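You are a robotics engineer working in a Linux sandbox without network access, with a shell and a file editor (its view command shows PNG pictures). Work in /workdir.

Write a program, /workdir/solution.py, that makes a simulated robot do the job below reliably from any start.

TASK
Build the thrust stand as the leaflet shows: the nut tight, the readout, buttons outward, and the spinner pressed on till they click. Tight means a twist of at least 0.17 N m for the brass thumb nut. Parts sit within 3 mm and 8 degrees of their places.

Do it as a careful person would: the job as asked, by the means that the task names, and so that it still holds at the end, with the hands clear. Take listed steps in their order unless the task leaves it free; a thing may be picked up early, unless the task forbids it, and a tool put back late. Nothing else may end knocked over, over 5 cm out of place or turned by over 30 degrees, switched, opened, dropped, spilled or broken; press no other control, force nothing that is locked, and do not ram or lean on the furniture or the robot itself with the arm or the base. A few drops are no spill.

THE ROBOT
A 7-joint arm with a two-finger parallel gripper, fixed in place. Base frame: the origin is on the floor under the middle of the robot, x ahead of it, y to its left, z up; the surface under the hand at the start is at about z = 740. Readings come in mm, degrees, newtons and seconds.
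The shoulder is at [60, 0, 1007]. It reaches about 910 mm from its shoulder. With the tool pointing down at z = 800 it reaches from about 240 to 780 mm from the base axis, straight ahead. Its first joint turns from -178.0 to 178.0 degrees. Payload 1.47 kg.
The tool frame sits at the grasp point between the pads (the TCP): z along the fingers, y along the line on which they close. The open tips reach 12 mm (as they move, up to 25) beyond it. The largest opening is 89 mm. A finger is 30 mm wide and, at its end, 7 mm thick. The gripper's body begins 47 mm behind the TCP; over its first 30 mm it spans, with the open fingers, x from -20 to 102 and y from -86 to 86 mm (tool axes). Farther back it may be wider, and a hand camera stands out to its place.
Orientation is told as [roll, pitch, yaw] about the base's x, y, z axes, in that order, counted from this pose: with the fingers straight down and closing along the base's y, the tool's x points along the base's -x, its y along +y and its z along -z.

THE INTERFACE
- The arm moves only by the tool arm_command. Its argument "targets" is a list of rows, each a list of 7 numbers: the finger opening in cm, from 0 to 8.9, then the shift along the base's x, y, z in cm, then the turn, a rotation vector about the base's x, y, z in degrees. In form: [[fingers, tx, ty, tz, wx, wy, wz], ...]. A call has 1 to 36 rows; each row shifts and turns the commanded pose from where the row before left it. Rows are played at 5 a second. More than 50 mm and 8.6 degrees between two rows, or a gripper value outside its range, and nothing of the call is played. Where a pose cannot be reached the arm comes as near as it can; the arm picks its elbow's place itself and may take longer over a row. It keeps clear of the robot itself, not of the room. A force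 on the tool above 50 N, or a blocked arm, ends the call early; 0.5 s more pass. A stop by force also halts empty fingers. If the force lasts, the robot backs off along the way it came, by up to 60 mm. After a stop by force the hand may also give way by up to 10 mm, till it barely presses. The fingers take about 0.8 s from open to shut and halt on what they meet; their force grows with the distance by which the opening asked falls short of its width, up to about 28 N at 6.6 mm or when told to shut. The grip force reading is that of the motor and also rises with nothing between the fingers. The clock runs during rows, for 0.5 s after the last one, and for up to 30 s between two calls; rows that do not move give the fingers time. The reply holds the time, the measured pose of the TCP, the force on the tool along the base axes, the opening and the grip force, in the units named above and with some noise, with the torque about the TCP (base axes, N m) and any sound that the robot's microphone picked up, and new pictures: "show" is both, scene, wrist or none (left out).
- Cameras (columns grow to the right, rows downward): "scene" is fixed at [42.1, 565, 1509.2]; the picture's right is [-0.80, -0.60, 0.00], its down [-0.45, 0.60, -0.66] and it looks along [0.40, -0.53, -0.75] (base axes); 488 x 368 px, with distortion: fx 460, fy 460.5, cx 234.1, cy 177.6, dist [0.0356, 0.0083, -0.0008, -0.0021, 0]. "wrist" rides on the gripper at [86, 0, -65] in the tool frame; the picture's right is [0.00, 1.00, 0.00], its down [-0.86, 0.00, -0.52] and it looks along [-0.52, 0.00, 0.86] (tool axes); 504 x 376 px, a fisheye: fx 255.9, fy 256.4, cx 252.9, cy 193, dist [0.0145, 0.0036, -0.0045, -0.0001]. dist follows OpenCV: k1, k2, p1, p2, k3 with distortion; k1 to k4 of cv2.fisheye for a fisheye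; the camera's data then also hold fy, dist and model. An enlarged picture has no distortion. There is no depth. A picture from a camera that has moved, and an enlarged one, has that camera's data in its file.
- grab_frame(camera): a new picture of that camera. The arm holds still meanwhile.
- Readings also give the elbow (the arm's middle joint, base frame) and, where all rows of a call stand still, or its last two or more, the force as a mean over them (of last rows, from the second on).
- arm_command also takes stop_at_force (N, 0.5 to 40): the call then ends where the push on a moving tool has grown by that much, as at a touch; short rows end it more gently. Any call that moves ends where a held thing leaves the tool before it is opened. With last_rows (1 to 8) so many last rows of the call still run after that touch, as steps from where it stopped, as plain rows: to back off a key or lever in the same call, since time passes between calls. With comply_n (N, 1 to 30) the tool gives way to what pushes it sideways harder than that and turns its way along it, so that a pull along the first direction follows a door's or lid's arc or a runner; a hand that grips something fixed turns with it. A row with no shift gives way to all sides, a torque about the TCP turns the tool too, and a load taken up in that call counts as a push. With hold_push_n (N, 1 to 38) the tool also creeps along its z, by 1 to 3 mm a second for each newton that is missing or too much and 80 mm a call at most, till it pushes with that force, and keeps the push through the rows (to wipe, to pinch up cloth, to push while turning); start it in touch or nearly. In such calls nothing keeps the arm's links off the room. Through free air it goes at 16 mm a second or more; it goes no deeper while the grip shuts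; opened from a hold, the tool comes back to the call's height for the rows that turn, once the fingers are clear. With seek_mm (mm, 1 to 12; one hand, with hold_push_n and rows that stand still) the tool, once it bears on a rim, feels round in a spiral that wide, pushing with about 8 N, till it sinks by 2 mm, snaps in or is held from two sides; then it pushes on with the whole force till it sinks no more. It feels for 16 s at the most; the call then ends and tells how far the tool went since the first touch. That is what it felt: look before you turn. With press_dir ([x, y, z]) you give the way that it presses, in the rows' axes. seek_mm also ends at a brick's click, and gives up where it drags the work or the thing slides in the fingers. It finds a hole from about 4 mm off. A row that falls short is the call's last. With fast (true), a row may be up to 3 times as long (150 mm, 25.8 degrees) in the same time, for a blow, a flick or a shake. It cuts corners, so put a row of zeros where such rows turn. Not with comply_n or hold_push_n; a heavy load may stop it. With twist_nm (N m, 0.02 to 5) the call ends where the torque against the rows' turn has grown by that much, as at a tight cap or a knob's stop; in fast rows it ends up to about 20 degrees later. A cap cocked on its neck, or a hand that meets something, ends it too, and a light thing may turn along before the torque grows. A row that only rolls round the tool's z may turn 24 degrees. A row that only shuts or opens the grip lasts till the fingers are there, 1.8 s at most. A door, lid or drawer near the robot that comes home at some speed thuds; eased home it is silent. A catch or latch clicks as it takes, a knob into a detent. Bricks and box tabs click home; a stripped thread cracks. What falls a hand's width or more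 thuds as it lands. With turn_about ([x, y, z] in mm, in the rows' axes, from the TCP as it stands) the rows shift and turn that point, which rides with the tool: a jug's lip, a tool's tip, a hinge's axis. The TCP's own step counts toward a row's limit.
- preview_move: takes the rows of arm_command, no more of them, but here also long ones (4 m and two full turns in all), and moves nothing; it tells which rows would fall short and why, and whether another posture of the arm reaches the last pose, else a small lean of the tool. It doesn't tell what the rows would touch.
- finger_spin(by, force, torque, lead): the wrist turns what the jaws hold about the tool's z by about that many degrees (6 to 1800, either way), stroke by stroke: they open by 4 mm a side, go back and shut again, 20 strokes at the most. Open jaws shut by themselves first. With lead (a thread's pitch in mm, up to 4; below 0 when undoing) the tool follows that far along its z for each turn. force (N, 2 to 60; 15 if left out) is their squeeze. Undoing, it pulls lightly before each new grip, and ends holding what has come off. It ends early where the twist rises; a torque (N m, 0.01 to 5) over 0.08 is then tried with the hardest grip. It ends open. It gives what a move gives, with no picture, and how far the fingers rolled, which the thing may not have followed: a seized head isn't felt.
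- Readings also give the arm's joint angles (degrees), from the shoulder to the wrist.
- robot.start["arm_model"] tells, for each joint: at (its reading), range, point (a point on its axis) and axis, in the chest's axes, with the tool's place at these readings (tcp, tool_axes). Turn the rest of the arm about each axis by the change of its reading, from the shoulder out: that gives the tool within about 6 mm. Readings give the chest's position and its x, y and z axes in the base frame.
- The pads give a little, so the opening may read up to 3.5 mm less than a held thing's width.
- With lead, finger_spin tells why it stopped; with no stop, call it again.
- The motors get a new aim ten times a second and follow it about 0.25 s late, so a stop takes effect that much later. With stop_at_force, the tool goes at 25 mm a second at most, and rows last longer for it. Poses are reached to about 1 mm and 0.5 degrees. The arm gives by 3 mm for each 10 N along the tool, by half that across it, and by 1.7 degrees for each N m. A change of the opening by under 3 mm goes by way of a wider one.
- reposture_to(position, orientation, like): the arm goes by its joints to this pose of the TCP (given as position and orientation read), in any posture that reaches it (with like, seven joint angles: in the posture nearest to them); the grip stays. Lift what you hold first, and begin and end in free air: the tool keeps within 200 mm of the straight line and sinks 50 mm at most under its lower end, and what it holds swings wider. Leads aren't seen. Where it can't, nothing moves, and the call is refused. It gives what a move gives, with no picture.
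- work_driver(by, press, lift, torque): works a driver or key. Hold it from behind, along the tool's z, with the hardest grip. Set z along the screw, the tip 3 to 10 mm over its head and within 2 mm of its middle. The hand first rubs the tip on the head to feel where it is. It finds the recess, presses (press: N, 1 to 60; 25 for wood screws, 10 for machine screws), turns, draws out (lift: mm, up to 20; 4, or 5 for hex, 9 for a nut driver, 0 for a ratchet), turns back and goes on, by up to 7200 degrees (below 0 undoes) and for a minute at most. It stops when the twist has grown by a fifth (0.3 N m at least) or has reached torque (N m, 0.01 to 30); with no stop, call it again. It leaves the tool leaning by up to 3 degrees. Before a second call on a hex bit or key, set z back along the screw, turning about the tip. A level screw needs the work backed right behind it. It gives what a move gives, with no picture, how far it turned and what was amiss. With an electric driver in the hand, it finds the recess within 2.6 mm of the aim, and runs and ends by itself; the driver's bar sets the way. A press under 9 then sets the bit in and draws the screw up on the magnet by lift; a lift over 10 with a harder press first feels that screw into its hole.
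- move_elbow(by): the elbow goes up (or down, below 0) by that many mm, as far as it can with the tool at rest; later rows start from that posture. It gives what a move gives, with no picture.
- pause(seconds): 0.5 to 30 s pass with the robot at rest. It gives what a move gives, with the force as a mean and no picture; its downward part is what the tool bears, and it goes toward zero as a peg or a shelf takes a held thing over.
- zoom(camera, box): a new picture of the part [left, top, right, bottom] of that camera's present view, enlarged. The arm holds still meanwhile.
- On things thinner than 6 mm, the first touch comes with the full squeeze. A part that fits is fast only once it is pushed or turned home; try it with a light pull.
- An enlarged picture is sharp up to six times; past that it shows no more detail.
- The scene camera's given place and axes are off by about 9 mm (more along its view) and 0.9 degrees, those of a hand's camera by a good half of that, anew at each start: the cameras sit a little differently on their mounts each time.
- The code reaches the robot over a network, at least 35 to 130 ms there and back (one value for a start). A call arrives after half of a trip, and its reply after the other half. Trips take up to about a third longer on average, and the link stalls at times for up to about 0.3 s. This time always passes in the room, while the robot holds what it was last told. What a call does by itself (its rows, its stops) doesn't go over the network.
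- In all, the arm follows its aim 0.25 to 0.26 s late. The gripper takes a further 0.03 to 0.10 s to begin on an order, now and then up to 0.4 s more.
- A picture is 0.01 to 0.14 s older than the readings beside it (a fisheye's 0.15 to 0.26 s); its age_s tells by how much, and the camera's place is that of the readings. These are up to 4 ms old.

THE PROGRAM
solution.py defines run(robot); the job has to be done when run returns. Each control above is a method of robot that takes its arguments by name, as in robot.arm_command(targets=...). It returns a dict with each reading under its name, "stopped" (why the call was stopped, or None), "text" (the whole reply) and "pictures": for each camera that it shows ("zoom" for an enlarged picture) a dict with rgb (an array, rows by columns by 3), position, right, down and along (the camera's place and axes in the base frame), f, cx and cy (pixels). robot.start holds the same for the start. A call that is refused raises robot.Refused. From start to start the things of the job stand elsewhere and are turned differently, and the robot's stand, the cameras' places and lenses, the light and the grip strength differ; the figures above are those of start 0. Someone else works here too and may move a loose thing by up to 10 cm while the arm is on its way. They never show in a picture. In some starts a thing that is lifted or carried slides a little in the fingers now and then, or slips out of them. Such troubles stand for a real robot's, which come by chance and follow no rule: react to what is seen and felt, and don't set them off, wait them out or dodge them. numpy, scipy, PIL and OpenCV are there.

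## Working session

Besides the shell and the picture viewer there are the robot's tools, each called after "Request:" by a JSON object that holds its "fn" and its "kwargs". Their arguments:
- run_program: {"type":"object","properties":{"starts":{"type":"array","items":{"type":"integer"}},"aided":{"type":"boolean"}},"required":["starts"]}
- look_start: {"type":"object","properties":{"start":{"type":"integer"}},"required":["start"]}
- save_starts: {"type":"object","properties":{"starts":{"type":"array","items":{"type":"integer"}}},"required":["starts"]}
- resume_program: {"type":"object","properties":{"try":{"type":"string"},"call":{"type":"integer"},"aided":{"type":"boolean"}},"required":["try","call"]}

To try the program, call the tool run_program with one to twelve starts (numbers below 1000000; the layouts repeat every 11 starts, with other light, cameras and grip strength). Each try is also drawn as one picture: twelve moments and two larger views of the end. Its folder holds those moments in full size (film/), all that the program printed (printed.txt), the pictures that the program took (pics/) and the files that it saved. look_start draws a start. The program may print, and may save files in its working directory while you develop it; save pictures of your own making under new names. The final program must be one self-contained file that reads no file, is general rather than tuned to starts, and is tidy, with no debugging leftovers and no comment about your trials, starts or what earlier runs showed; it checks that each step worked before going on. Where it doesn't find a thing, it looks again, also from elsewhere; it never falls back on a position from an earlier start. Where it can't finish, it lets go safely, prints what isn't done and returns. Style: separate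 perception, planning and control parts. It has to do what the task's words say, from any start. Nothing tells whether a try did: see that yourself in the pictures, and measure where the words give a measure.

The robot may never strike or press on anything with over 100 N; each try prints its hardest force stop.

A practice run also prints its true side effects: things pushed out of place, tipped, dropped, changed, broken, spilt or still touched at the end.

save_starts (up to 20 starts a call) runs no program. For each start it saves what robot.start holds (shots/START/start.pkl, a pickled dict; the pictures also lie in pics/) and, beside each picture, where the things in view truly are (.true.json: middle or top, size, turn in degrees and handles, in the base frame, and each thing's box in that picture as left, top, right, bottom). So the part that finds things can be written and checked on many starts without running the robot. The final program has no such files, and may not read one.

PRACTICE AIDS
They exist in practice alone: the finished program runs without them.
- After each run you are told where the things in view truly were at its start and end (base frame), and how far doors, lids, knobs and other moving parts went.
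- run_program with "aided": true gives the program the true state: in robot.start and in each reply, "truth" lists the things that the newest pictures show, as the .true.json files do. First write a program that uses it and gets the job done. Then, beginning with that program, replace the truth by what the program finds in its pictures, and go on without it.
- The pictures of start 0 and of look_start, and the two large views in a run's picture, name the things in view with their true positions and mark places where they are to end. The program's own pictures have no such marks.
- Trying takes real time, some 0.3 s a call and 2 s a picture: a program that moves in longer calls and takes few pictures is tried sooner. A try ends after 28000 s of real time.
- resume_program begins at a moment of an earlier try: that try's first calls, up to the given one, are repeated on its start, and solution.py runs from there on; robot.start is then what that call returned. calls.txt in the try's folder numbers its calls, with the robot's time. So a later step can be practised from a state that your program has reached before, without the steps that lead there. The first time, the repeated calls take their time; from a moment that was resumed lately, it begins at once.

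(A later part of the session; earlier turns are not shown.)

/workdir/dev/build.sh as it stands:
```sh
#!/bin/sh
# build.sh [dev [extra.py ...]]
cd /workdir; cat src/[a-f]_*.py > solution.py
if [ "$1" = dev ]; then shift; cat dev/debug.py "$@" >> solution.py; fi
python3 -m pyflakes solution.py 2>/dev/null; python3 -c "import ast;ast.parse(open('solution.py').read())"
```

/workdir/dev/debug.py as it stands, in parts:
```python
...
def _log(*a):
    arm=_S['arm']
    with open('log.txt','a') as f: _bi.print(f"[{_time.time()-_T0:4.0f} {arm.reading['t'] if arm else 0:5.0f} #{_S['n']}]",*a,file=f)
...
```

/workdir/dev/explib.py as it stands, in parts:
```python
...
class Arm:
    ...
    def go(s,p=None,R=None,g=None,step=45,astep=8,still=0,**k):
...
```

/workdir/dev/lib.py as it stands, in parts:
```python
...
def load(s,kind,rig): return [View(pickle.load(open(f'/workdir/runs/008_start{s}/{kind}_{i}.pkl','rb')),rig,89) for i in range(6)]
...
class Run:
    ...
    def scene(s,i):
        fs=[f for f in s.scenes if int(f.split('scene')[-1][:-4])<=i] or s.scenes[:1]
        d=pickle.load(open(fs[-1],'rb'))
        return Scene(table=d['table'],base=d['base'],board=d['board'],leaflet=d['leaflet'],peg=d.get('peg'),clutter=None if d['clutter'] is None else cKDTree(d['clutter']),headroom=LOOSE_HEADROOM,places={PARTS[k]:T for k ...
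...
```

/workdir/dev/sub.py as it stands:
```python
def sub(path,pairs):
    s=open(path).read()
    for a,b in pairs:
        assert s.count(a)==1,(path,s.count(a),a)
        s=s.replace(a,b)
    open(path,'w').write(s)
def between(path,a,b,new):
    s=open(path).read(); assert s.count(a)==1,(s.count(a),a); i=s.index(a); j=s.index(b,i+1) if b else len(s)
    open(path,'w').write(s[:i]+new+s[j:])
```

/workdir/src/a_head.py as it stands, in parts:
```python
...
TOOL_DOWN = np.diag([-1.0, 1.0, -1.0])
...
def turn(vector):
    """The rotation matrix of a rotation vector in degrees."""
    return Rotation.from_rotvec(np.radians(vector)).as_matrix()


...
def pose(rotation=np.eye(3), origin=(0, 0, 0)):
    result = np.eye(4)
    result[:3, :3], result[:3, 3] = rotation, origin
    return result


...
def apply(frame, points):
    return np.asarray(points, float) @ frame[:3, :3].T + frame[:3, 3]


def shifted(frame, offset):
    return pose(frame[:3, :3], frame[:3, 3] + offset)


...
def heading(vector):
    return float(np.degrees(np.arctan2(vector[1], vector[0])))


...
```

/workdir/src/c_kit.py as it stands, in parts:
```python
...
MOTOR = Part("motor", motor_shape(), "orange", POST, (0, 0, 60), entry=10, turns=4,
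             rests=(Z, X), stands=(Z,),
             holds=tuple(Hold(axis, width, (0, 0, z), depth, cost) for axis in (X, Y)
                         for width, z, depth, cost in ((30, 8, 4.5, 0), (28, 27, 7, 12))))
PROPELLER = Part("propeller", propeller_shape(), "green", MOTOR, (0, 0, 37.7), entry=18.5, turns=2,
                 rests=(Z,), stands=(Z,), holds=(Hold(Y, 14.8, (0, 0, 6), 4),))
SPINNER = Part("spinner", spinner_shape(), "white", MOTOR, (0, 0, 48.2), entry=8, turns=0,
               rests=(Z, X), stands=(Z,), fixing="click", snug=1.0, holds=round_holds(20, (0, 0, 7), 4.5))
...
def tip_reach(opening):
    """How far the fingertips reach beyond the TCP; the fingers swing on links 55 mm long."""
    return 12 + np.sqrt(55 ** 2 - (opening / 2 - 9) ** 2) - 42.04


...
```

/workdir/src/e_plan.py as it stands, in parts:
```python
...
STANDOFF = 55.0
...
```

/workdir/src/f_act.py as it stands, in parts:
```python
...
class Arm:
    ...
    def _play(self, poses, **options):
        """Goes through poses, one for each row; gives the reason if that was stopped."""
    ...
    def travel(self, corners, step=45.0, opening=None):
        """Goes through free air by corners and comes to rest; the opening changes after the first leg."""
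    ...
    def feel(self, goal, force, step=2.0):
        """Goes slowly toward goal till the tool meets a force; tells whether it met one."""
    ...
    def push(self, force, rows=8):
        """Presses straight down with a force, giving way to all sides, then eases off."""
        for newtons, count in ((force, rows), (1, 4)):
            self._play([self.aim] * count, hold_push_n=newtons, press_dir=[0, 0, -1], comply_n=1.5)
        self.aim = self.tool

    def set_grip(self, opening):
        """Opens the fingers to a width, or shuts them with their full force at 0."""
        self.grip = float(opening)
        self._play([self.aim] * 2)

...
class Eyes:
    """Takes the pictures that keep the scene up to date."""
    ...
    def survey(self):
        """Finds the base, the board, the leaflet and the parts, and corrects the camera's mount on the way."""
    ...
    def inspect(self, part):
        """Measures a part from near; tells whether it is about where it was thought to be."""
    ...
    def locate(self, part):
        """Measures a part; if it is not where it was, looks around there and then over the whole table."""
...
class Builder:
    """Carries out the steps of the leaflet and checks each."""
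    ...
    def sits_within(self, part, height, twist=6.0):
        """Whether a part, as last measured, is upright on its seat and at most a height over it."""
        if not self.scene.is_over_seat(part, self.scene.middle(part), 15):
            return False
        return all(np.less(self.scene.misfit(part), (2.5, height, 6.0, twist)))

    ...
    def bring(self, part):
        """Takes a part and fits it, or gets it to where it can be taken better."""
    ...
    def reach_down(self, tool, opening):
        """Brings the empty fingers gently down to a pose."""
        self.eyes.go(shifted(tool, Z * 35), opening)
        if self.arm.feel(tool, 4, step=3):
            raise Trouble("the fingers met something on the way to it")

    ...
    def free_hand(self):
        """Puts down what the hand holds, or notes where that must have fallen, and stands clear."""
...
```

```bash
cd /workdir; cut -c1-200 runs/016_start7/log.txt
```

```text
[   0     0 #0] overlook 1
[   2     3 #2] twisted [  85.4  -36.2  -55.8  108.8  -29.3   93.1 -146.3]
[   5     6 #3] REPOSTURE [  6.9 -15.1  -0.1 110.8  -0.2  84.2   0.3]
[  11     9 #6] overlook 10
[  76    64 #48]  flat 0.47 [832.2 165.8 727.9   0.   -0.  -87.1]
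[ 117    99 #72] calib [590.5 185.  747.9   0.    0.  -89.8] [ -0.    1.5 -10.8   0.3  -0.    0.2] [0.72 0.71 0.69 0.64 0.74 0.6 ] [52, 56, 60, 64, 68, 72]
[ 120    99 #72]  flat 0.86 [620.5 184.9 747.9  -0.    0.  -89.9]
[ 124    99 #72]  sight propeller 0.64 [680.2   4.9 751.3  -0.    0.  105.3] 6
[ 126    99 #72]  sight motor post 0.6 [460.3 397.5 739.    0.    0.   62.8] 6
[ 142    99 #72]  sight readout 0.43 [491.2 461.9 744.8   8.9   3.6 157. ] 6
[ 147    99 #72]  sight motor 0.25 [623.1 -13.7 746.4  -0.    0.   76.4] 6
[ 153    99 #72]  sight spinner 0.44 [781.8  39.7 740.2   0.   -0.    0.6] 6
[ 154    99 #72]  sight thumb nut 0.55 [483.3 321.6 748.5  -0.   -0.   -0.2] 6
[ 209    99 #72]  sight load cell 0.34 [ 564.5  258.6  763.1 -171.9   -0.1    0.2] 6
[ 244   140 #80] inspect readout [491.3 462.3 744.6   9.2   3.9 157. ] [0.82 0.77] [76, 80] 
[ 259   151 #88] inspect motor post [460.6 398.2 739.9   0.    0.   65. ] [0.7  0.69] [84, 88] 
[ 260   151 #88] move readout FIT 38 51.0 tilt 10 0 at [ 0.  0. 29.]
[ 269   160 #92]  confirm True [491.3 462.3 744.7   9.2   3.9 157. ] [0.83 0.77 0.8 ]
[ 272   164 #93]    feel False err [-0.67 -0.29 -0.55] F [0.8, -0.1, -0.6] w 50.6 
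[ 282   165 #94]    shut 38.1 27.9 [-0.2, 0.0, -0.1] [ 60.  53. -17.  71.   7.  65.  69.]
[ 301   175 #99]  base [590.6 185.1 747.9  -0.   -0.  -89.8] [0.14 0.09] 0.61
[ 303   175 #100]  held  100 0.77 0.74 shift [ 0.27 -0.05 -0.1 ] turn [-0.11 -0.18  0.03]
[ 307   178 #101]    start off [-0.09 -0.71  9.32] [ 27.  24.  -5. 112.   3.  43. -70.]
[ 311   180 #102]    feel True  F [-0.1, 0.4, -1.5] w 38.1 off [ 0.31 -0.61  1.62]
[ 319   183 #104]    push (9.0, 6)  F [1.4, 2.6, 1.1] w 38.1 off [ 0.26 -0.41  0.32]
[ 325   186 #105]    note  snap [26.8, 26.6, -4.6, 112.0, 2.9, 41.8, -69.6] 38.1 [556.3, 204.7, 793.4]
[ 329   187 #106]    push (27.0, 10)  F [2.8, 1.2, 4.2] w 38.1 off [-0.14 -0.51 -5.48]
[ 348   201 #116] inspect readout [556.6 205.1 766.2   0.   -0.  -89.7] [0.8  0.82] [112, 116] [0.12 0.72 0.   0.07]
[ 348   201 #116] ACCEPT readout
[ 349   201 #116] inspect load cell FAILED [ 564.5  258.6  763.1 -171.9   -0.1    0.2] 0.82 []
[ 349   201 #116] overlook 4
[ 400   217 #129]  sight load cell 0.58 [ 541.2  226.3  755.5 -174.8    9.4  -89.2] 121
[ 401   217 #129] inspect load cell FAILED [ 541.2  226.3  755.5 -174.8    9.4  -89.2] 0.19 []
[ 436   217 #129]  sight load cell 0.4 [257.3 156.  762.4 180.    0.   13.1] 121
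[ 470   258 #137] inspect load cell FAILED [257.3 156.  762.4 180.    0.   13.1] 0.0 [133, 137]
[ 504   258 #137]  sight load cell 0.35 [854.2 378.2 788.   47.3 -90.  -45.2] 121
[ 548   310 #147] inspect load cell FAILED [854.2 378.2 788.   47.3 -90.  -45.2] 0.23 [141, 147]
[ 548   310 #147] overlook 10
[ 646   366 #188]  sight load cell 0.38 [495.4 -30.6 784.6 180.    0.   90.2] 152
[ 679   407 #196] inspect load cell FAILED [495.4 -30.6 784.6 180.    0.   90.2] 0.05 [192, 196]
[ 706   407 #196]  sight load cell 0.38 [495.4 -30.6 784.6 180.    0.   90.2] 152
[ 738   446 #204] inspect load cell FAILED [495.4 -30.6 784.6 180.    0.   90.2] 0.13 [200, 204]
[ 764   446 #204]  sight load cell 0.38 [495.4 -30.6 784.6 180.    0.   90.2] 152
[ 800   486 #212] inspect load cell FAILED [495.4 -30.6 784.6 180.    0.   90.2] 0.12 [208, 212]
[ 800   486 #212] overlook 11
[ 897   542 #257]  sight load cell 0.35 [770.  333.5 736.6 -22.3  10.1  86.5] 217
[ 933   586 #265] inspect load cell [793.4 351.6 750.9 -90.    0.   91.2] [0.44 0.68] [261, 265] 
[ 936   586 #265] move load cell DOWN [592.3 393.8 759.  -90.    0.  126.5] 86 89.0 tilt 30 30 at [ 0. -9.  8.]
[ 945   597 #269]  confirm True [793.4 351.6 750.9 -90.    0.   91.2] [0.44 0.69 0.68]
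[ 948   601 #270]    feel True  F [-0.5, 0.4, 0.6] w 88.8 
[ 951   605 #272]    shut 86.0 27.7 [-0.1, 0.0, 1.0] [ 21.  72.  16.  49. -44.  39.  51.]
[ 962   612 #277]  held  277 0.54 0.53 shift [ 0.25 -0.06 -0.15] turn [-0.04  0.24 -0.22]
[ 967   617 #279]    feel True  F [0.8, -0.4, 0.4] w 86.0 
[ 981   633 #290] inspect load cell [592.4 394.9 758.9 -90.   -0.  126.9] [0.57 0.52] [286, 290] 
[ 983   633 #290] move load cell DOWN [549.   12.1 790.9 -57.1 -90.    0. ] 20 38.0 tilt 52 38 at [-11. -17.  10.]
[ 991   641 #294]  confirm True [592.7 394.1 758.9 -90.    0.  126.7] [0.49 0.59 0.7 ]
[ 993   645 #295]    feel False err [ 0.36 -1.21 -0.61] F [0.0, -0.8, 0.9] w 38.6 
[ 995   646 #296]    shut 19.8 28.1 [-0.2, 0.2, -1.0] [ 60.  64. -15.  63. -39.  74. 122.]
[1023   662 #302]  held  302 0.47 0.42 shift [ 0.21 -0.24  0.26] turn [-0.12 -0.04  0.05]
[1030   666 #304]    feel True  F [0.0, 0.4, 0.7] w 19.8 
[1037   675 #308] twisted [ 126.3   42.9 -152.5  136.7   54.9   71.   103.5]
[1040   679 #309] REPOSTURE [ -0.7 -14.8  -0.2 110.4  -0.1  84.5   0.2]
[1056   692 #316] inspect load cell [537.4  28.6 790.9 162.1 -90.  -38.6] [0.57 0.54] [312, 316] 
[1071   706 #324] inspect motor [623.6 -14.  747.9  -0.   -0.   77.2] [0.69 0.71] [320, 324] 
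[1073   706 #324] move load cell DOWN [ 540.8   24.7  747.9    0.     0.  -177.1] 22 40.0 tilt 30 60 at [-9.  0. 26.]
[1082   716 #328]  confirm True [537.3  28.6 790.9 136.3 -90.  -13.3] [0.59 0.52 0.66]
[1085   720 #329]    feel False err [-0.05  0.11 -0.18] F [-0.7, 0.2, 1.0] w 40.0 
[1087   721 #330]    shut 22.2 27.8 [-0.5, -0.6, 0.6] [-16.  34.   9. 103.  19.  65.  38.]
[1117   736 #336]  held  336 0.51 0.5 shift [ 0.24  0.02 -0.06] turn [ 0.2  -0.25 -0.11]
[1125   741 #338]    feel True  F [-0.1, 1.2, -0.5] w 22.2 
[1143   756 #348] inspect load cell [ 541.1   24.5  747.9   -0.    -0.  -176.6] [0.71 0.67] [344, 348] 
[1144   756 #348] move load cell FIT 22 40.0 tilt 0 0 at [-24.   0.  30.]
[1153   765 #352]  confirm True [ 541.1   24.5  747.9   -0.    -0.  -176.6] [0.71 0.67 0.71]
[1156   769 #353]    feel False err [0.7  0.31 1.38] F [-0.3, -0.4, -0.1] w 40.3 
[1159   770 #354]    shut 22.1 28.2 [0.3, -0.2, -0.9] [ 20.  24. -17. 120.  12.  37.  -9.]
[1180   778 #359]  base [590.5 184.9 747.9  -0.   -0.  -89.8] [-0.06 -0.23] 0.54
[1182   778 #360]  held  360 0.62 0.58 shift [ 0.    0.07 -0.31] turn [-0.06 -0.23 -0.38]
[1186   781 #361]    start off [ 0.03 -0.29 38.14] [ 22.  31.  -1.  95.   1.  54. -69.]
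[1198   786 #362]    feel True  F [-0.6, 0.0, 0.5] w 22.1 off [ 0.03  0.21 -0.36]
[1216   800 #372] inspect load cell [612.7 193.4 776.   -0.    0.  -89.2] [0.73 0.68] [368, 372] [0.43 0.07 0.   0.58]
[1216   800 #372] ACCEPT load cell
[1230   811 #380] inspect thumb nut [483.2 322.6 747.9  -0.    0.   -0.9] [0.68 0.68] [376, 380] 
[1231   811 #380] move thumb nut FIT 24 42.0 tilt 0 0 at [ 0.  0. 29.]
[1241   822 #384]  confirm True [483.4 322.7 747.9  -0.    0.   -0.9] [0.69 0.67 0.68]
[1243   826 #385]    feel False err [0.52 1.29 0.73] F [0.9, -0.3, 0.0] w 41.7 
[1245   827 #386]    shut 24.2 28.1 [0.1, 0.4, -0.6] [ 58.  30. -22. 113.  17.  40. 117.]
[1259   836 #391]  base [590.8 184.7 747.9  -0.   -0.  -89.8] [ 0.28 -0.25] 0.56
[1261   836 #392]  held  392 0.63 0.62 shift [-0.03  0.08 -0.06] turn [ 0.22  0.06 -0.  ]
[1263   838 #393]    start off [-0.26  1.11 12.2 ] [ 32.  32. -12.  95.   8.  54.  17.]
[1266   841 #394]    feel True  F [-0.2, -0.8, 0.9] w 23.5 off [0.04 0.26 0.  ]
[1281   854 #404] inspect thumb nut [612.7 225.1 802.    0.    0.   90. ] [0.66 0.7 ] [400, 404] [0.38 6.03 0.   0.  ]
[1287   862 #408]    feel False err [ 0.04 -0.18  0.31] F [-0.4, 0.1, 0.3] w 35.6 
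[1377   923 #409]    spin False  F [0.2, 0.0, 0.8] w 34.3 
[1488   999 #410]    note the twist at the wrist rose to the torque asked for None [28.1, 32.8, -7.2, 96.0, 5.5, 51.2, 77.4] 34.3 [611.6, 225.1, 826.5]
[1488   999 #410]    spin True  F [0.8, 0.5, -0.5] w 34.3 
[1506  1013 #420] inspect thumb nut [612.5 225.1 795.9   0.   -0.   89.9] [0.7 0.7] [416, 420] [ 0.35 -0.02  0.    0.  ]
[1506  1013 #420] ACCEPT thumb nut
[1519  1023 #428] inspect load cell [612.5 193.3 775.7  -0.   -0.  -89.2] [0.67 0.66] [424, 428] [ 0.62 -0.23  0.    0.55]
[1535  1035 #436] inspect motor post [460.4 398.1 739.9   0.    0.   64.5] [0.69 0.72] [432, 436] 
[1536  1035 #436] move motor post FIT 22 40.0 tilt 0 0 at [ 0.  0. 60.]
[1544  1042 #440]  confirm True [460.4 398.  739.9   0.   -0.   64.5] [0.68 0.71 0.69]
[1547  1046 #441]    feel False err [-0.29  0.62  0.18] F [0.8, 1.1, 0.3] w 39.9 
[1549  1048 #442]    shut 21.7 27.9 [0.2, -0.3, 0.4] [ 16.  35.  33. 104. -24.  48. -94.]
[1565  1058 #448]  base [590.1 184.7 747.9  -0.   -0.  -89.7] [-0.73  0.  ] 0.52
[1568  1058 #449]  held  449 0.6 0.59 shift [-0.02 -0.12 -0.13] turn [ 0.35 -0.1  -0.17]
[1570  1060 #450]    start off [-0.25  0.03 16.24] [ -2.  27.  22.  99. -11.  56. -67.]
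[1575  1063 #451]    feel True  F [0.1, -0.8, -0.1] w 21.7 off [0.35 0.24 0.24]
[1593  1077 #461] inspect motor post [612.8 161.5 795.7  -0.   -0.    1.4] [0.73 0.69] [457, 461] [ 0.26 -0.03  0.    0.59]
[1593  1077 #461] ACCEPT motor post
[1606  1088 #469] inspect motor [623.6 -13.9 747.9   0.   -0.   77.2] [0.69 0.67] [465, 469] 
[1620  1099 #477] inspect propeller [680.7   4.8 751.7   0.    0.  105.2] [0.69 0.64] [473, 477] 
[1621  1099 #477] move motor FIT 30 48.0 tilt 0 0 at [ 0.  0. 28.]
[1630  1107 #481]  confirm True [623.7 -14.  747.9   0.    0.   77.3] [0.69 0.67 0.66]
[1633  1111 #482]    feel False err [ 0.09 -1.06  0.38] F [-0.3, 0.4, 1.0] w 48.1 
[1636  1112 #483]    shut 30.0 27.9 [-0.1, -1.2, 1.1] [ 11.  33. -14. 106.  11.  43.  94.]
[1654  1122 #488]  base [590.2 185.1 747.9  -0.   -0.  -89.8] [0.09 0.43] 0.53
[1657  1122 #489]  held  489 0.58 0.57 shift [ 0.    0.09 -0.02] turn [ 0.26 -0.35 -0.24]
[1660  1124 #490]    start off [ 0.25 -0.64 14.86] [13. 24.  4. 97. -2. 59. 16.]
[1665  1127 #491]    feel True  F [-1.2, 0.3, 0.9] w 30.0 off [ 0.45 -0.29  0.26]
[1681  1141 #501] inspect motor [ 612.6  161.1  855.7    0.    -0.  -178.3] [0.6  0.67] [497, 501] [ 0.42 -0.01  0.    0.28]
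[1681  1141 #501] ACCEPT motor
[1695  1153 #509] inspect propeller [680.4   5.1 751.4   0.    0.  105.2] [0.68 0.63] [505, 509] 
[1695  1153 #509] move propeller FIT 14.8 32.8 tilt 0 0 at [ 0.  0. 27.]
[1703  1161 #513]  confirm True [680.4   5.  751.4   0.    0.  105.2] [0.68 0.63 0.71]
[1706  1165 #514]    feel False err [ 0.22 -0.35  0.22] F [-0.6, 0.1, -0.4] w 33.3 
[1708  1166 #515]    shut 14.9 27.6 [0.1, 0.8, 0.8] [-12.  43.  16.  89. -14.  50. -96.]
[1724  1176 #521]  base [590.2 184.8 747.9  -0.   -0.  -89.7] [ 0.03 -0.3 ] 0.5
[1726  1176 #522]  held  522 0.58 0.53 shift [-0.02 -0.24 -0.59] turn [ 0.03  0.08 -0.19]
[1729  1178 #523]    start off [-0.39 -0.15 23.53] [ -4.  23.  24.  93. -10.  67. -67.]
[1737  1182 #524]    feel True  F [0.1, 0.1, 0.7] w 14.9 off [-0.09  0.    0.03]
[1754  1196 #534] inspect propeller [612.5 161.1 893.5   0.   -0.   90.4] [0.67 0.58] [530, 534] [0.12 0.16 0.   0.11]
[1754  1196 #534] ACCEPT propeller
[1778  1213 #546] inspect motor [ 612.6  161.2  855.6   -0.     0.  -178. ] [0.49 0.41 0.52] [538, 542, 546] [ 0.39 -0.09  0.    0.6 ]
[1796  1229 #554] inspect spinner [783.2  40.8 739.9  -0.   -0.    0. ] [0.69 0.83] [550, 554] 
[1797  1229 #554] move spinner DOWN [580.9 -35.2 747.9   0.    0.   -3.9] 20 33.0 tilt 8 7 at [ 3.  2. 30.]
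[1809  1240 #558]  confirm True [783.2  40.7 739.9   0.   -0.    0.1] [0.69 0.83 0.64]
[1812  1244 #559]    feel False err [-0.3  -0.38  1.37] F [-0.5, 0.2, -0.2] w 33.2 
[1814  1245 #560]    shut 19.9 27.9 [-0.2, 0.4, -0.8] [ 15.  64. -25.  55.  30.  58. 140.]
[1828  1253 #565]  held  565 0.63 0.63 shift [-0.01 -0.06  0.26] turn [-0.02 -1.16  0.  ]
[1835  1258 #567]    feel True  F [-0.1, 0.2, 1.0] w 19.9 
[1851  1272 #577] inspect spinner [580.6 -35.  747.9   0.    0.   -3.8] [0.73 0.56] [573, 577] 
[1851  1272 #577] move spinner FIT 20 38.0 tilt 0 0 at [ 0.  0. 27.]
[1862  1282 #581]  confirm True [580.6 -35.  747.9  -0.   -0.   -3.9] [0.73 0.56 0.75]
[1865  1286 #582]    feel False err [-1.18 -0.14 -0.04] F [-0.5, -0.3, 0.5] w 38.3 
[1866  1287 #583]    shut 19.6 27.9 [-0.4, 0.3, 1.0] [  -7.   26.    4.  117.   -3.   37. -148.]
[1886  1298 #589]  base [590.4 185.  747.9  -0.   -0.  -89.8] [0.16 0.17] 0.56
[1888  1298 #590]  held  590 0.48 0.44 shift [-0.04  0.01 -0.25] turn [ 0.02 -1.28 -0.  ]
[1891  1301 #591]    start off [-0.68 -0.18 11.45] [ 10.  21.   7.  93.  -3.  66. -12.]
[1896  1303 #592]    feel True  F [-0.1, 0.3, 1.0] w 19.6 off [ 0.02 -0.18  0.05]
[1915  1317 #602] inspect spinner [ 612.5  161.   905.3   -0.    -0.  -120.3] [0.68 0.74] [598, 602] [0.25 1.48 0.   0.  ]
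[1915  1317 #602] PRESS_HOME spinner
[1925  1328 #606]    feel False err [ 0.29 -0.4  -0.85] F [0.1, -0.4, -0.3] w 0.1 
[1928  1330 #607]    note stopped in row 5: the force on the tool changed by as much as was asked; the commanded pos snap [4.9, 21.4, 13.5, 91.7, -5.2, 67.5, -70.7] 0.1 [612.9, 160.7, 954.8]
[1928  1330 #607]    feel True  F [0.7, 0.3, 0.5] w 0.1 
[1938  1334 #609]    push (33.0, 10)  F [0.5, 1.1, 4.1] w 0.1 
[1956  1347 #618] inspect spinner [ 612.7  161.3  905.4    0.    -0.  -121.2] [0.73 0.6 ] [614, 618] [0.11 1.64 0.   0.  ]
[1956  1347 #618] PRESS_HOME spinner
[1966  1357 #622]    feel False err [-0.78  0.6  -0.8 ] F [0.0, -0.2, -0.4] w 0.0 
[1969  1358 #623]    feel True  F [0.1, -0.3, 1.8] w 0.0 
[1978  1362 #625]    push (33.0, 10)  F [-0.2, 0.2, 2.3] w 0.0 
[1996  1375 #634] inspect spinner [ 612.7  161.5  905.3    0.    -0.  -121.7] [0.74 0.63] [630, 634] [0.29 1.51 0.   0.  ]
[1996  1375 #634] ACCEPT spinner
[2010  1386 #642] inspect propeller [613.2 161.4 892.9  -0.   -0.   90.5] [0.66 0.66] [638, 642] [ 0.62 -0.42  0.    0.27]
```

```bash
cd /workdir; cut -c1-200 runs/016_start2/log.txt | grep -v "shut\| base \|confirm True"; sed -n 600,612p runs/016_start7/calls.txt | cut -c1-250; cat dev/explib.py
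```

```text
[   0     0 #0] overlook 1
[   3     3 #2] twisted [  84.3  -36.   -55.3  108.9  -28.9   93.1 -146.9]
[   5     7 #3] REPOSTURE [  6.8 -14.8  -0.3 110.4  -0.1  84.4   0.1]
[  11    10 #6] overlook 10
[  73    62 #48]  flat 0.81 [798.  271.1 732.7  -0.    0.  -93.5]
[ 110    96 #72] calib [556.6 230.8 748.    0.   -0.  -86.5] [ 3.5  2.9 -9.5  0.2  1.   0.3] [0.72 0.67 0.73 0.7  0.76 0.65] [52, 56, 60, 64, 68, 72]
[ 112    96 #72]  flat 0.88 [586.6 232.5 748.   -0.    0.  -86.6]
[ 115    96 #72]  sight propeller 0.62 [658.   57.2 749.9   0.   -0.  108.5] 6
[ 119    96 #72]  sight motor post 0.63 [432.6 181.6 751.4 102.5 -90.  -82.7] 6
[ 122    96 #72]  sight readout 0.55 [494.5 438.5 747.4   0.   -0.  -27.2] 6
[ 131    96 #72]  sight motor 0.33 [494.    6.6 747.7  -0.   -0.   19.9] 6
[ 137    96 #72]  sight spinner 0.48 [623.4 -71.1 738.7   8.6 -13.2  -1.7] 6
[ 138    96 #72]  sight thumb nut 0.71 [558.8 375.1 748.1   0.   -0.    0.1] 6
[ 181    96 #72]  sight load cell 0.52 [567.9 465.7 748.3  -0.    0.   85. ] 6
[ 213   136 #79] inspect readout [494.3 438.7 748.    0.   -0.  -27.1] [0.82 0.79] [76, 79] 
[ 228   147 #87] inspect load cell [567.8 465.9 748.   -0.   -0.   85.1] [0.66 0.64] [83, 87] 
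[ 229   147 #87] move readout FIT 38 56.0 tilt 0 0 at [ 0.  0. 29.]
[ 249   166 #94]    feel False err [ 1.26  1.27 -0.23] F [-1.1, -0.6, -0.2] w 56.0 
[ 266   175 #101]  held  101 0.81 0.8 shift [-0.07 -0.   -0.04] turn [ 0.07  0.02 -0.2 ]
[ 270   177 #102]    start off [1.5  0.04 9.11] [ 24.  22.   4. 115.  -2.  42. -64.]
[ 273   178 #103]    feel True  F [-0.9, -0.8, -0.3] w 38.2 off [1.   0.44 4.61]
[ 287   182 #105]    push (9.0, 7)  F [1.8, 0.5, -0.2] w 38.2 off [-0.16  0.39  1.21]
[ 293   184 #106]    note  snap [24.3, 24.2, 4.1, 115.6, -2.4, 40.5, -63.6] 38.2 [521.0, 247.7, 795.3]
[ 297   186 #107]    push (27.0, 10)  F [1.4, -1.0, 5.9] w 38.2 off [-0.35  0.22 -4.19]
[ 315   199 #116] inspect readout [521.1 248.9 765.8   0.    0.  -86.2] [0.81 0.81] [112, 116] [0.38 0.3  0.   0.37]
[ 315   199 #116] ACCEPT readout
[ 331   210 #124] inspect load cell [567.5 466.  748.   -0.    0.   85.1] [0.62 0.64] [120, 124] 
[ 333   210 #124] move load cell FIT 22 40.0 tilt 0 0 at [-24.   0.  30.]
[ 343   221 #129]    feel False err [0.28 0.74 0.8 ] F [0.4, 1.3, -0.6] w 40.4 
[ 374   234 #137]  held  137 0.6 0.59 shift [ 0.02  0.04 -0.12] turn [-0.01 -0.32 -0.08]
[ 377   236 #138]    start off [-0.87  0.65 38.2 ] [ 31.  28.  -4. 100.   3.  52. -68.]
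[ 386   241 #139]    feel True  F [0.3, -0.7, -1.1] w 21.9 off [0.13 0.15 4.7 ]
[ 395   244 #141]    push (9.0, 7)  F [3.2, 1.8, 0.7] w 21.9 off [-0.37 -0.04 -0.08]
[ 415   258 #151] inspect load cell [577.7 240.3 775.8  -0.    0.  -86.2] [0.73 0.72] [147, 151] [ 0.36 -0.14  0.    0.33]
[ 415   258 #151] ACCEPT load cell
[ 430   269 #159] inspect thumb nut [559.  375.3 748.   -0.    0.    0.5] [0.63 0.72] [155, 159] 
[ 431   269 #159] move thumb nut FIT 24 42.0 tilt 0 0 at [ 0.  0. 29.]
[ 443   280 #164]    feel False err [1.32 0.45 1.12] F [0.0, 0.0, -0.3] w 41.6 
[ 459   288 #171]  held  171 0.58 0.57 shift [-0.02  0.11 -0.01] turn [ 0.09 -0.26 -0.  ]
[ 462   290 #172]    start off [ 0.87 -0.06 12.78] [ 43.  30. -18.  98.  11.  53. -13.]
[ 465   292 #173]    feel True  F [-0.5, 0.5, -0.1] w 23.2 off [ 0.57 -0.16  5.78]
[ 471   295 #175]    push (9.0, 7)  F [0.7, 0.9, 0.9] w 23.1 off [ 0.11  0.17 -0.12]
[ 488   309 #185] inspect thumb nut [576.  272.  801.8   0.   -0.    0.1] [0.68 0.69] [181, 185] [0.28 5.79 0.   0.  ]
[ 498   321 #189]    feel False err [-1.2  -0.94 -0.49] F [1.2, -0.3, 0.5] w 35.9 
[ 585   384 #190]    spin False  F [-0.4, -0.5, -0.1] w 35.8 
[ 701   459 #191]    note the twist at the wrist rose to the torque asked for None [35.2, 30.3, -8.9, 100.1, 6.9, 49.5, 72.1] 34.4 [575.2, 271.2, 826.6]
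[ 701   459 #191]    spin True  F [-0.3, 0.0, 0.2] w 34.4 
[ 716   473 #201] inspect thumb nut [576.2 272.2 795.9   0.   -0.    0.2] [0.71 0.67] [197, 201] [ 0.2  -0.05  0.    0.  ]
[ 716   473 #201] ACCEPT thumb nut
[ 727   483 #209] inspect load cell [577.8 240.2 775.6   0.    0.  -86.2] [0.68 0.7 ] [205, 209] [ 0.44 -0.34  0.    0.33]
[ 741   494 #217] inspect motor post [ 432.4  182.   750.9 -153.3  -90.   173.3] [0.68 0.77] [213, 217] 
[ 742   494 #217] move motor post DOWN [499.  450.9 758.9  45.8 -90.    0. ] 22 40.0 tilt 0 0 at [16.  0. 45.]
[ 753   506 #222]    feel False err [ 0.69 -0.1   0.71] F [0.3, -0.2, -0.2] w 39.7 
[ 768   516 #228]  held  228 0.7 0.64 shift [-0.15 -0.01 -0.71] turn [-0.04  1.44 -0.09]
[ 774   520 #230]    feel True  F [-0.3, -1.2, 0.5] w 22.0 
[ 790   534 #240] inspect motor post [ 498.8  449.6  758.9 -150.1  -90.  -164.1] [0.72 0.58] [236, 240] 
[ 790   534 #240] move motor post DOWN [ 474.9  426.1  748.    -0.     0.  -104.2] 22 40.0 tilt 60 30 at [16.  0. 53.]
[ 808   551 #247]    feel False err [ 0.72 -0.27  0.11] F [0.1, -0.3, 0.3] w 39.9 
[ 831   566 #255]  held  255 0.6 0.61 shift [ 0.03 -0.04  0.02] turn [ 0.09  0.14 -0.07]
[ 837   570 #257]    feel True  F [-0.6, -1.3, 0.4] w 22.0 
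[ 853   584 #267] inspect motor post [ 475.8  426.   748.    -0.     0.  -103.9] [0.71 0.68] [263, 267] 
[ 853   584 #267] move motor post FIT 22 40.0 tilt 0 0 at [ 0.  0. 60.]
[ 860   592 #272]    feel False err [ 0.   -0.04  0.47] F [-0.3, -1.1, 0.6] w 39.7 
[ 877   603 #280]  held  280 0.59 0.56 shift [-0.03 -0.01 -0.39] turn [ 0.06 -0.19 -0.03]
[ 879   605 #281]    start off [-0.2  -0.36 15.83] [ -1.  25.  26. 103. -13.  55.  26.]
[ 883   608 #282]    feel True  F [-0.3, 0.3, 0.8] w 21.9 off [-0.19 -0.26  0.33]
[ 899   622 #292] inspect motor post [579.7 207.8 795.7   0.   -0.  -86. ] [0.7  0.73] [288, 292] [0.55 0.05 0.   0.13]
[ 899   622 #292] ACCEPT motor post
[ 912   634 #300] inspect motor [493.7   6.8 748.    0.    0.   21.6] [0.69 0.63] [296, 300] 
[ 913   634 #300] move motor FIT 30 48.0 tilt 0 0 at [ 0.  0. 28.]
[ 924   645 #305]    feel False err [-0.5   0.28 -0.55] F [0.5, -0.4, -1.1] w 48.5 
[ 945   655 #312]  held  312 0.52 0.51 shift [ 0.01  0.01 -0.05] turn [ 0.06 -0.49 -0.09]
[ 948   658 #313]    start off [-0.05  0.11 15.28] [ -9.  25.  36. 101. -17.  60.  29.]
[ 953   660 #314]    feel True  F [-0.5, 0.8, 0.5] w 30.0 off [ 0.55 -0.09  0.18]
[ 968   675 #325] inspect motor [580.1 207.9 855.3  -0.    0.   94.1] [0.68 0.66] [320, 325] [ 0.41 -0.36  0.    0.17]
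[ 968   675 #325] ACCEPT motor
[ 980   687 #333] inspect propeller [656.8  56.1 751.3   0.    0.  108.5] [0.7  0.64] [329, 333] 
[ 980   687 #333] move propeller FIT 14.8 32.8 tilt 0 0 at [ 0.  0. 27.]
[ 990   699 #338]    feel False err [-0.6  -0.67 -0.26] F [0.4, 0.4, 0.3] w 32.8 
[1005   710 #346]  held  346 0.54 0.42 shift [-0.01 -0.14 -0.94] turn [-0.07  0.21 -0.52]
[1007   712 #347]    start off [-1.07  0.73 23.89] [ -8.  22.  35.  98. -13.  65. -63.]
[1013   716 #348]    feel True  F [0.0, 0.4, 0.5] w 14.9 off [-0.16  0.14  0.49]
[1027   730 #358] inspect propeller [579.8 208.6 893.3   0.   -0.   93.4] [0.67 0.59] [354, 358] [0.68 0.29 0.   0.16]
[1027   730 #358] ACCEPT propeller
[1050   751 #370] inspect motor [580.  208.2 855.4  -0.   -0.   94.1] [0.5  0.34 0.37] [362, 366, 370] [ 0.49 -0.24  0.    0.14]
[1064   765 #378] inspect spinner [622.7 -71.3 740.    0.    0.    0.5] [0.71 0.65] [374, 378] 
[1065   765 #378] move spinner FIT 20 38.0 tilt 0 0 at [ 0.  0. 27.]
[1076   777 #383]    feel False err [-1.32  2.66  1.52] F [0.0, 0.7, 0.1] w 37.8 
[1096   789 #391]  held  391 0.55 0.53 shift [-0.01  0.01  0.68] turn [ 0.02 -0.47 -0.  ]
[1099   792 #392]    start off [ 0.84  0.76 12.24] [19. 18.  4. 98. -1. 64. 19.]
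[1103   794 #393]    feel True  F [0.6, 0.0, -0.1] w 19.5 off [1.64 0.06 6.94]
[1111   797 #395]    push (9.0, 8)  F [0.5, -0.3, 3.1] w 19.5 off [ 1.09 -0.34  7.24]
[1117   799 #397]  held  397 0.49 0.47 shift [-0.02  0.02  0.59] turn [ 0.07 -1.31  0.  ]
[1119   801 #398]    start off [-0.76  0.51 11.71] [19. 18.  4. 98. -1. 65. 20.]
[1123   803 #399]    feel True  F [-0.3, -0.7, -0.3] w 19.5 off [0.44 0.52 7.22]
[1132   806 #401]    push (9.0, 8)  F [-0.8, 0.2, 1.9] w 19.5 off [0.09 0.78 7.02]
[1136   808 #403]  held  403 0.5 0.49 shift [-0.01  0.02  0.6 ] turn [ 0.04 -1.02  0.  ]
[1139   810 #404]    start off [-0.96 -0.89 11.62] [18. 18.  4. 98. -1. 65. 19.]
[1143   812 #405]    feel True  F [0.5, 0.3, 1.0] w 19.5 off [-0.16 -0.18  0.94]
[1158   826 #415] inspect spinner [580.2 208.  905.2   0.    0.   92.8] [0.66 0.7 ] [411, 415] [0.26 1.55 0.   0.  ]
[1158   826 #415] PRESS_HOME spinner
[1166   833 #419]    feel False err [ 0.78 -0.03  0.21] F [-0.4, 0.1, -0.2] w 0.0 
[1169   835 #420]    feel True  F [1.0, 0.2, 0.6] w 0.0 
[1176   837 #421]    note  snap [7.4, 18.0, 16.6, 97.5, -5.8, 63.5, -68.1] 0.0 [583.7, 209.1, 952.9]
[1180   839 #422]    push (33.0, 10)  F [0.9, 0.6, 3.9] w 0.0 
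[1197   851 #431] inspect spinner [580.3 208.4 904.1   0.    0.   92.5] [0.73 0.69] [427, 431] [0.29 0.47 0.   0.  ]
[1198   851 #431] ACCEPT spinner
[1212   862 #439] inspect propeller [580.1 207.8 891.7  -0.   -0.   93.2] [0.66 0.66] [435, 439] [ 0.39 -1.46  0.    0.34]
600 1316.1 s arm_command
601 1317.1 s arm_command
602 1317.2 s zoom
603 1319.2 s arm_command
604 1324.5 s arm_command
605 1325.4 s arm_command
606 1328.4 s arm_command
607 1330.2 s arm_command
608 1332.8 s arm_command
609 1334.2 s arm_command
610 1336.8 s arm_command
611 1338.2 s arm_command
612 1339.6 s arm_command
import numpy as np, cv2, pickle, json, time
from scipy.spatial.transform import Rotation as Rot
R0=np.diag([-1.,1.,-1.])
def rmat(o): return Rot.from_euler('xyz',o,degrees=True).as_matrix()@R0
def rpy(R): return Rot.from_matrix(R@R0.T).as_euler('xyz',degrees=True)
class Arm:
    def __init__(s,robot):
        s.r=robot; s.last=robot.start; s.p=np.array(s.last['position'],float); s.R=rmat(s.last['orientation']); s.g=s.last['gripper_width']
        s.g=min(s.g,89)
    def rows(s,p,R,g,step=45,astep=8):
        d=np.array(p,float)-s.p; w=Rot.from_matrix(R@s.R.T).as_rotvec(degrees=True)
        n=int(max(1,np.ceil(np.linalg.norm(d)/step),np.ceil(np.linalg.norm(w)/astep)))
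        return [[g/10,*(d/n/10),*(w/n)] for i in range(n)]
    def go(s,p=None,R=None,g=None,step=45,astep=8,still=0,**k):
        p=s.p if p is None else np.array(p,float); R=s.R if R is None else R; g=s.g if g is None else g
        rows=s.rows(p,R,g,step,astep)+[[g/10,0,0,0,0,0,0]]*still
        for i in range(0,len(rows),36):
            s.last=s.r.arm_command(targets=[[float(x) for x in r] for r in rows[i:i+36]],**k)
            if s.last['stopped']: break
        s.g=g
        if s.last['stopped']:
            print('STOP',s.last['stopped']); s.p=np.array(s.last['position']); s.R=rmat(s.last['orientation'])
        else: s.p=p; s.R=R
        return s.last
def save(name,pic):
    cv2.imwrite(name+'.png',pic['rgb'][:,:,::-1])
    pickle.dump(pic,open(name+'.pkl','wb'))
def project(pic,P):
    P=np.atleast_2d(P)-pic['position']
    x,y,z=P@pic['right'],P@pic['down'],P@pic['along']
    m=pic.get('model')
    if m=='fisheye':
        r=np.hypot(x,y)+1e-12; th=np.arctan2(r,z); k=pic['dist']
        td=th*(1+k[0]*th**2+k[1]*th**4+k[2]*th**6+k[3]*th**8)
        a,b=x/r*td,y/r*td
    else:
        a,b=x/z,y/z
        if m=='radial':
            k=pic['dist']; r2=a*a+b*b; f=1+k[0]*r2+k[1]*r2**2+k[4]*r2**3
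            a,b=a*f+2*k[2]*a*b+k[3]*(r2+2*a*a), b*f+k[2]*(r2+2*b*b)+2*k[3]*a*b
    return np.c_[pic['f']*a+pic['cx'],pic.get('fy',pic['f'])*b+pic['cy']]
CAM=np.array([86.,0,-65]); ALONG=np.array([-0.5175,0,0.8557])
def look_pose(target,dist,R):
    c=np.array(target)-R@ALONG*dist
    return c-R@CAM
def zoom_at(robot,pic,P,half):
    u=project(pic,P)[0]
    z=robot.zoom(camera='wrist',box=[int(max(0,u[0]-half)),int(max(0,u[1]-half)),int(min(504,u[0]+half)),int(min(376,u[1]+half))])
    return z['pictures']['zoom']
```

```bash
cd /workdir; cat dev/explib.py > solution.py; cat >> solution.py <<'E'

def tr(robot,tag):
    r=robot.grab_frame(camera='scene'); t=r.get('truth')
    t=t['things'] if isinstance(t,dict) else t
    print(tag,[(x['name'].split()[-1],x['centre']) for x in t if x['name'].split()[-1] in ('cap','motor','propeller','post')])
def run(robot):
    a=Arm(robot); a.g=0; print(a.p,robot.start.keys())
    tr(robot,'start')
    top=a.p.copy()
    for k in range(4):
        r=a.go(a.p-[0,0,2],step=2,stop_at_force=4) if False else None
    rows=[[0,0,0,-0.18,0,0,0]]*5
    r=robot.arm_command(targets=rows,stop_at_force=4); print(r['position'],r['wrist_force'],r['stopped'],r.get('heard'))
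    a.p=np.array(r['position'])
    tr(robot,'touched')
    a.go(a.p+[0,0,10],step=3,still=2); a.go(g=38,still=4); tr(robot,'off')
    a.go(a.p-[0,0,33],step=4,still=2); print(a.last['position'],a.last['wrist_force'])
    r=a.go(g=0,still=3); print('grip',r['gripper_width'],r['wrist_force'],r.get('heard')); tr(robot,'gripped')
    for k in range(4):
        r=a.go(a.p+[0,0,1.5],still=3); print(r['position'],r['wrist_force'],r.get('heard')); tr(robot,'lifted')
E
```

```text
(no output)
```

Request:
{"fn": "resume_program", "kwargs": {"try": "016_start7", "call": 606, "aided": true}}

```text
start 7: the program ran to its end; ended at 1353 s after 17 calls; force stops 0; side effects: none; picture: runs/017_start7/film.png
truly, at the start (base frame, mm): thrust stand base middle [590.0, 185.0, 778.0], turned -90.0 degrees; load cell middle [788.0, 352.0, 751.0], turned 91.0 degrees; motor post middle [460.0, 398.0, 775.0], turned 154.0 degrees; test motor middle [623.0, -14.0, 776.0], turned 167.0 degrees; green test propeller middle [680.0, 5.0, 757.0], turned -75.0 degrees; brass thumb nut middle [483.0, 323.0, 755.0], turned 82.0 degrees; spinner cap middle [783.0, 41.0, 752.0], turned -153.0 degrees; readout module middle [491.0, 464.0, 755.0], turned 157.0 degrees; grey work board middle [620.0, 185.0, 749.0], turned -90.0 degrees
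truly, at the end (base frame, mm): thrust stand base middle [590.0, 185.0, 778.0], turned -90.0 degrees; load cell middle [612.0, 193.0, 791.0], turned -90.0 degrees; motor post middle [612.0, 199.0, 818.0], turned 89.0 degrees; test motor middle [626.0, 69.0, 762.0], turned 111.0 degrees; green test propeller middle [582.0, 51.0, 756.0], turned 50.0 degrees; brass thumb nut middle [612.0, 225.0, 803.0], turned 144.0 degrees; spinner cap middle [526.0, 6.0, 757.0], turned 149.0 degrees; readout module middle [556.0, 205.0, 776.0], turned -90.0 degrees; grey work board middle [620.0, 185.0, 749.0], turned -90.0 degrees; thrust stand leaflet middle [926.0, 170.0, 873.0], turned -88.0 degrees
[611.9 161.6 948.5] dict_keys(['stopped', 'text', 't', 'position', 'orientation', 'wrist_force', 'torque', 'gripper_width', 'grasp_force', 'joint angles', 'elbow', "joints allow a turn about the tool's z of", 'chest position', 'chest axes', 'truth', 'pictures', 'arm_model'])
start [('post', [612.0, 199.0, 818.0]), ('motor', [626.0, 69.0, 762.0]), ('propeller', [582.0, 51.0, 756.0]), ('cap', [526.0, 6.0, 757.0])]
[612.0, 161.7, 939.9] [-0.3, 0.6, 0.1] None None
touched [('post', [612.0, 199.0, 818.0]), ('motor', [626.0, 69.0, 762.0]), ('propeller', [582.0, 51.0, 756.0]), ('cap', [526.0, 6.0, 757.0])]
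off [('post', [612.0, 199.0, 818.0]), ('motor', [626.0, 69.0, 762.0]), ('propeller', [582.0, 51.0, 756.0]), ('cap', [526.0, 6.0, 757.0])]
[612.7, 161.5, 916.2] [0.1, 0.6, -0.3]
grip 0.0 [0.1, -0.4, -0.5] None
gripped [('post', [612.0, 199.0, 818.0]), ('motor', [626.0, 69.0, 762.0]), ('propeller', [582.0, 51.0, 756.0]), ('cap', [526.0, 6.0, 757.0])]
[612.7, 161.6, 918.1] [-0.4, -0.4, 0.4] None
lifted [('post', [612.0, 199.0, 818.0]), ('motor', [626.0, 69.0, 762.0]), ('propeller', [582.0, 51.0, 756.0]), ('cap', [526.0, 6.0, 757.0])]
[612.5, 161.6, 919.1] [-0.6, -0.1, -0.3] None
lifted [('post', [612.0, 199.0, 818.0]), ('motor', [626.0, 69.0, 762.0]), ('propeller', [582.0, 51.0, 756.0]), ('cap', [526.0, 6.0, 757.0])]
[612.5, 161.6, 921.2] [-0.2, 0.1, -0.2] None
lifted [('post', [612.0, 199.0, 818.0]), ('motor', [626.0, 69.0, 762.0]), ('propeller', [582.0, 51.0, 756.0]), ('cap', [526.0, 6.0, 757.0])]
[612.6, 161.6, 922.1] [-0.7, 0.3, 0.2] None
lifted [('post', [612.0, 199.0, 818.0]), ('motor', [626.0, 69.0, 762.0]), ('propeller', [582.0, 51.0, 756.0]), ('cap', [526.0, 6.0, 757.0])]
```

```bash
cd /workdir
cat > dev/exp_snap.py <<'E'

def _tr(robot,tag):
    t=robot.grab_frame(camera='scene')['truth']; t=t['things'] if isinstance(t,dict) else t
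    _log(tag,[(x['name'].split()[-1],x['centre']) for x in t if x['name'].split()[-1] in ('cap','motor','propeller')])
def run(robot):
    b=Builder(robot); arm,scene=b.arm,b.scene
    global STEPS
    STEPS=(MOTOR,PROPELLER,SPINNER)
    b.eyes.survey(); b.eyes.locate(MOTOR); scene.fitted.append(MOTOR)
    variant=int(np.argmin([abs(scene.base[0,3]-x)+abs(scene.base[1,3]-y) for x,y in VARIANTS])); _log('VARIANT',variant)
    for part in (PROPELLER,SPINNER):
        for k in range(6):
            try:
                b.eyes.locate(part)
                if b.sits_within(part,2.5,180): break
                b.bring(part)
            except Trouble: b.free_hand()
        scene.fitted.append(part)
    _tr(robot,'placed')
    top=apply(scene.places[SPINNER],(0,0,25))
    tool=pose(turn(Z*heading(scene.base[:3,0]))@TOOL_DOWN,top+Z*tip_reach(0))
    if variant<3: b.reach_down(shifted(tool,Z*3),0.0)
    if variant==0:
        for k in range(26):
            t=shifted(arm.aim,-Z*(1 if abs(arm.reading['wrist_force'][2])>1.5 or k>2 else 1)); arm._play([t,t,t])
            _log('step',k,(arm.tool-tool)[2,3],arm.reading['wrist_force'],arm.reading.get('heard'))
            if arm.reading.get('heard') or arm.reading['wrist_force'][2]>30: break
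    elif variant==1:
        arm.feel(shifted(tool,-Z*12),7)
    elif variant==2:
        arm.push(33,14)
    if variant<3:
        arm.travel([shifted(arm.aim,Z*STANDOFF)],10); b.eyes.inspect(SPINNER); _tr(robot,'pressed')
    tool=pose(tool[:3,:3],scene.places[SPINNER][:3,3]+Z*(3+tip_reach(20)))
    b.reach_down(tool,34); arm.set_grip(0); _tr(robot,'gripped')
    for k in range(4):
        arm.travel([shifted(arm.aim,Z*3)],2); _log(arm.reading['wrist_force']); _tr(robot,'lifted')
    arm.feel(shifted(arm.aim,-Z*14),2,step=1); arm.set_grip(34); arm.travel([shifted(arm.aim,Z*STANDOFF)],10); _tr(robot,'end')
E
python3 - <<'E'
import json
for s in range(11):
    th={}
    for c in ['scene','wrist']:
        for t in json.load(open(f'/workdir/shots/{s}/pics/000_{c}.true.json'))['things']: th[t['name'].split()[-1]]=t
    print(s,{k:th[k]['centre'] for k in ('base','motor','cap','propeller','cell')})
E
```

```text
0 {'base': [450.0, 139.0, 778.0], 'motor': [356.0, 126.0, 776.0], 'cap': [480.0, -99.0, 760.0], 'propeller': [542.0, -40.0, 757.0], 'cell': [329.0, 239.0, 761.0]}
1 {'base': [530.0, 181.0, 778.0], 'motor': [688.0, -63.0, 776.0], 'cap': [564.0, -115.0, 752.0], 'propeller': [612.0, -2.0, 757.0], 'cell': [412.0, 133.0, 763.0]}
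2 {'base': [556.0, 230.0, 778.0], 'motor': [493.0, 6.0, 776.0], 'cap': [622.0, -72.0, 752.0], 'propeller': [656.0, 56.0, 757.0], 'cell': [567.0, 465.0, 763.0]}
3 {'base': [554.0, 227.0, 778.0], 'motor': [712.0, 23.0, 776.0], 'cap': [699.0, 78.0, 760.0], 'propeller': [647.0, 48.0, 757.0], 'cell': [538.0, 396.0, 763.0]}
4 {'base': [483.0, 261.0, 778.0], 'motor': [387.0, 421.0, 776.0], 'cap': [474.0, 371.0, 760.0], 'propeller': [568.0, 79.0, 757.0], 'cell': [580.0, 489.0, 763.0]}
5 {'base': [488.0, 134.0, 778.0], 'motor': [593.0, -163.0, 768.0], 'cap': [400.0, 229.0, 760.0], 'propeller': [574.0, -48.0, 757.0], 'cell': [433.0, 329.0, 763.0]}
6 {'base': [642.0, 218.0, 778.0], 'motor': [610.0, 20.0, 776.0], 'cap': [541.0, 311.0, 760.0], 'propeller': [740.0, 42.0, 757.0], 'cell': [530.0, 383.0, 763.0]}
7 {'base': [590.0, 185.0, 778.0], 'motor': [623.0, -14.0, 776.0], 'cap': [783.0, 41.0, 752.0], 'propeller': [680.0, 5.0, 757.0], 'cell': [788.0, 352.0, 751.0]}
8 {'base': [440.0, 135.0, 778.0], 'motor': [332.0, 204.0, 776.0], 'cap': [446.0, -18.0, 760.0], 'propeller': [530.0, -45.0, 757.0], 'cell': [349.0, 332.0, 763.0]}
9 {'base': [545.0, 90.0, 778.0], 'motor': [551.0, -74.0, 776.0], 'cap': [438.0, 137.0, 760.0], 'propeller': [643.0, -86.0, 757.0], 'cell': [583.0, 386.0, 755.0]}
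10 {'base': [440.0, 85.0, 778.0], 'motor': [342.0, 210.0, 776.0], 'cap': [306.0, -26.0, 752.0], 'propeller': [530.0, -95.0, 757.0], 'cell': [534.0, 346.0, 764.0]}
```

```bash
cd /workdir; echo "VARIANTS=[(450,139),(483,261),(440,135),(556,230)]" >> dev/exp_snap.py; python3 - <<'E'
exec(open('dev/sub.py').read())
sub('dev/exp_snap.py',[("    global STEPS\n    STEPS=(MOTOR,PROPELLER,SPINNER)\n","    global STEPS,PROPELLER\n    STEPS=(MOTOR,PROPELLER,SPINNER)\n    Eyes.check_base=lambda self,load:None\n"),("global STEPS,PROPELLER","global STEPS")])
E
sh dev/build.sh dev dev/exp_snap.py
```

```text
(no output)
```

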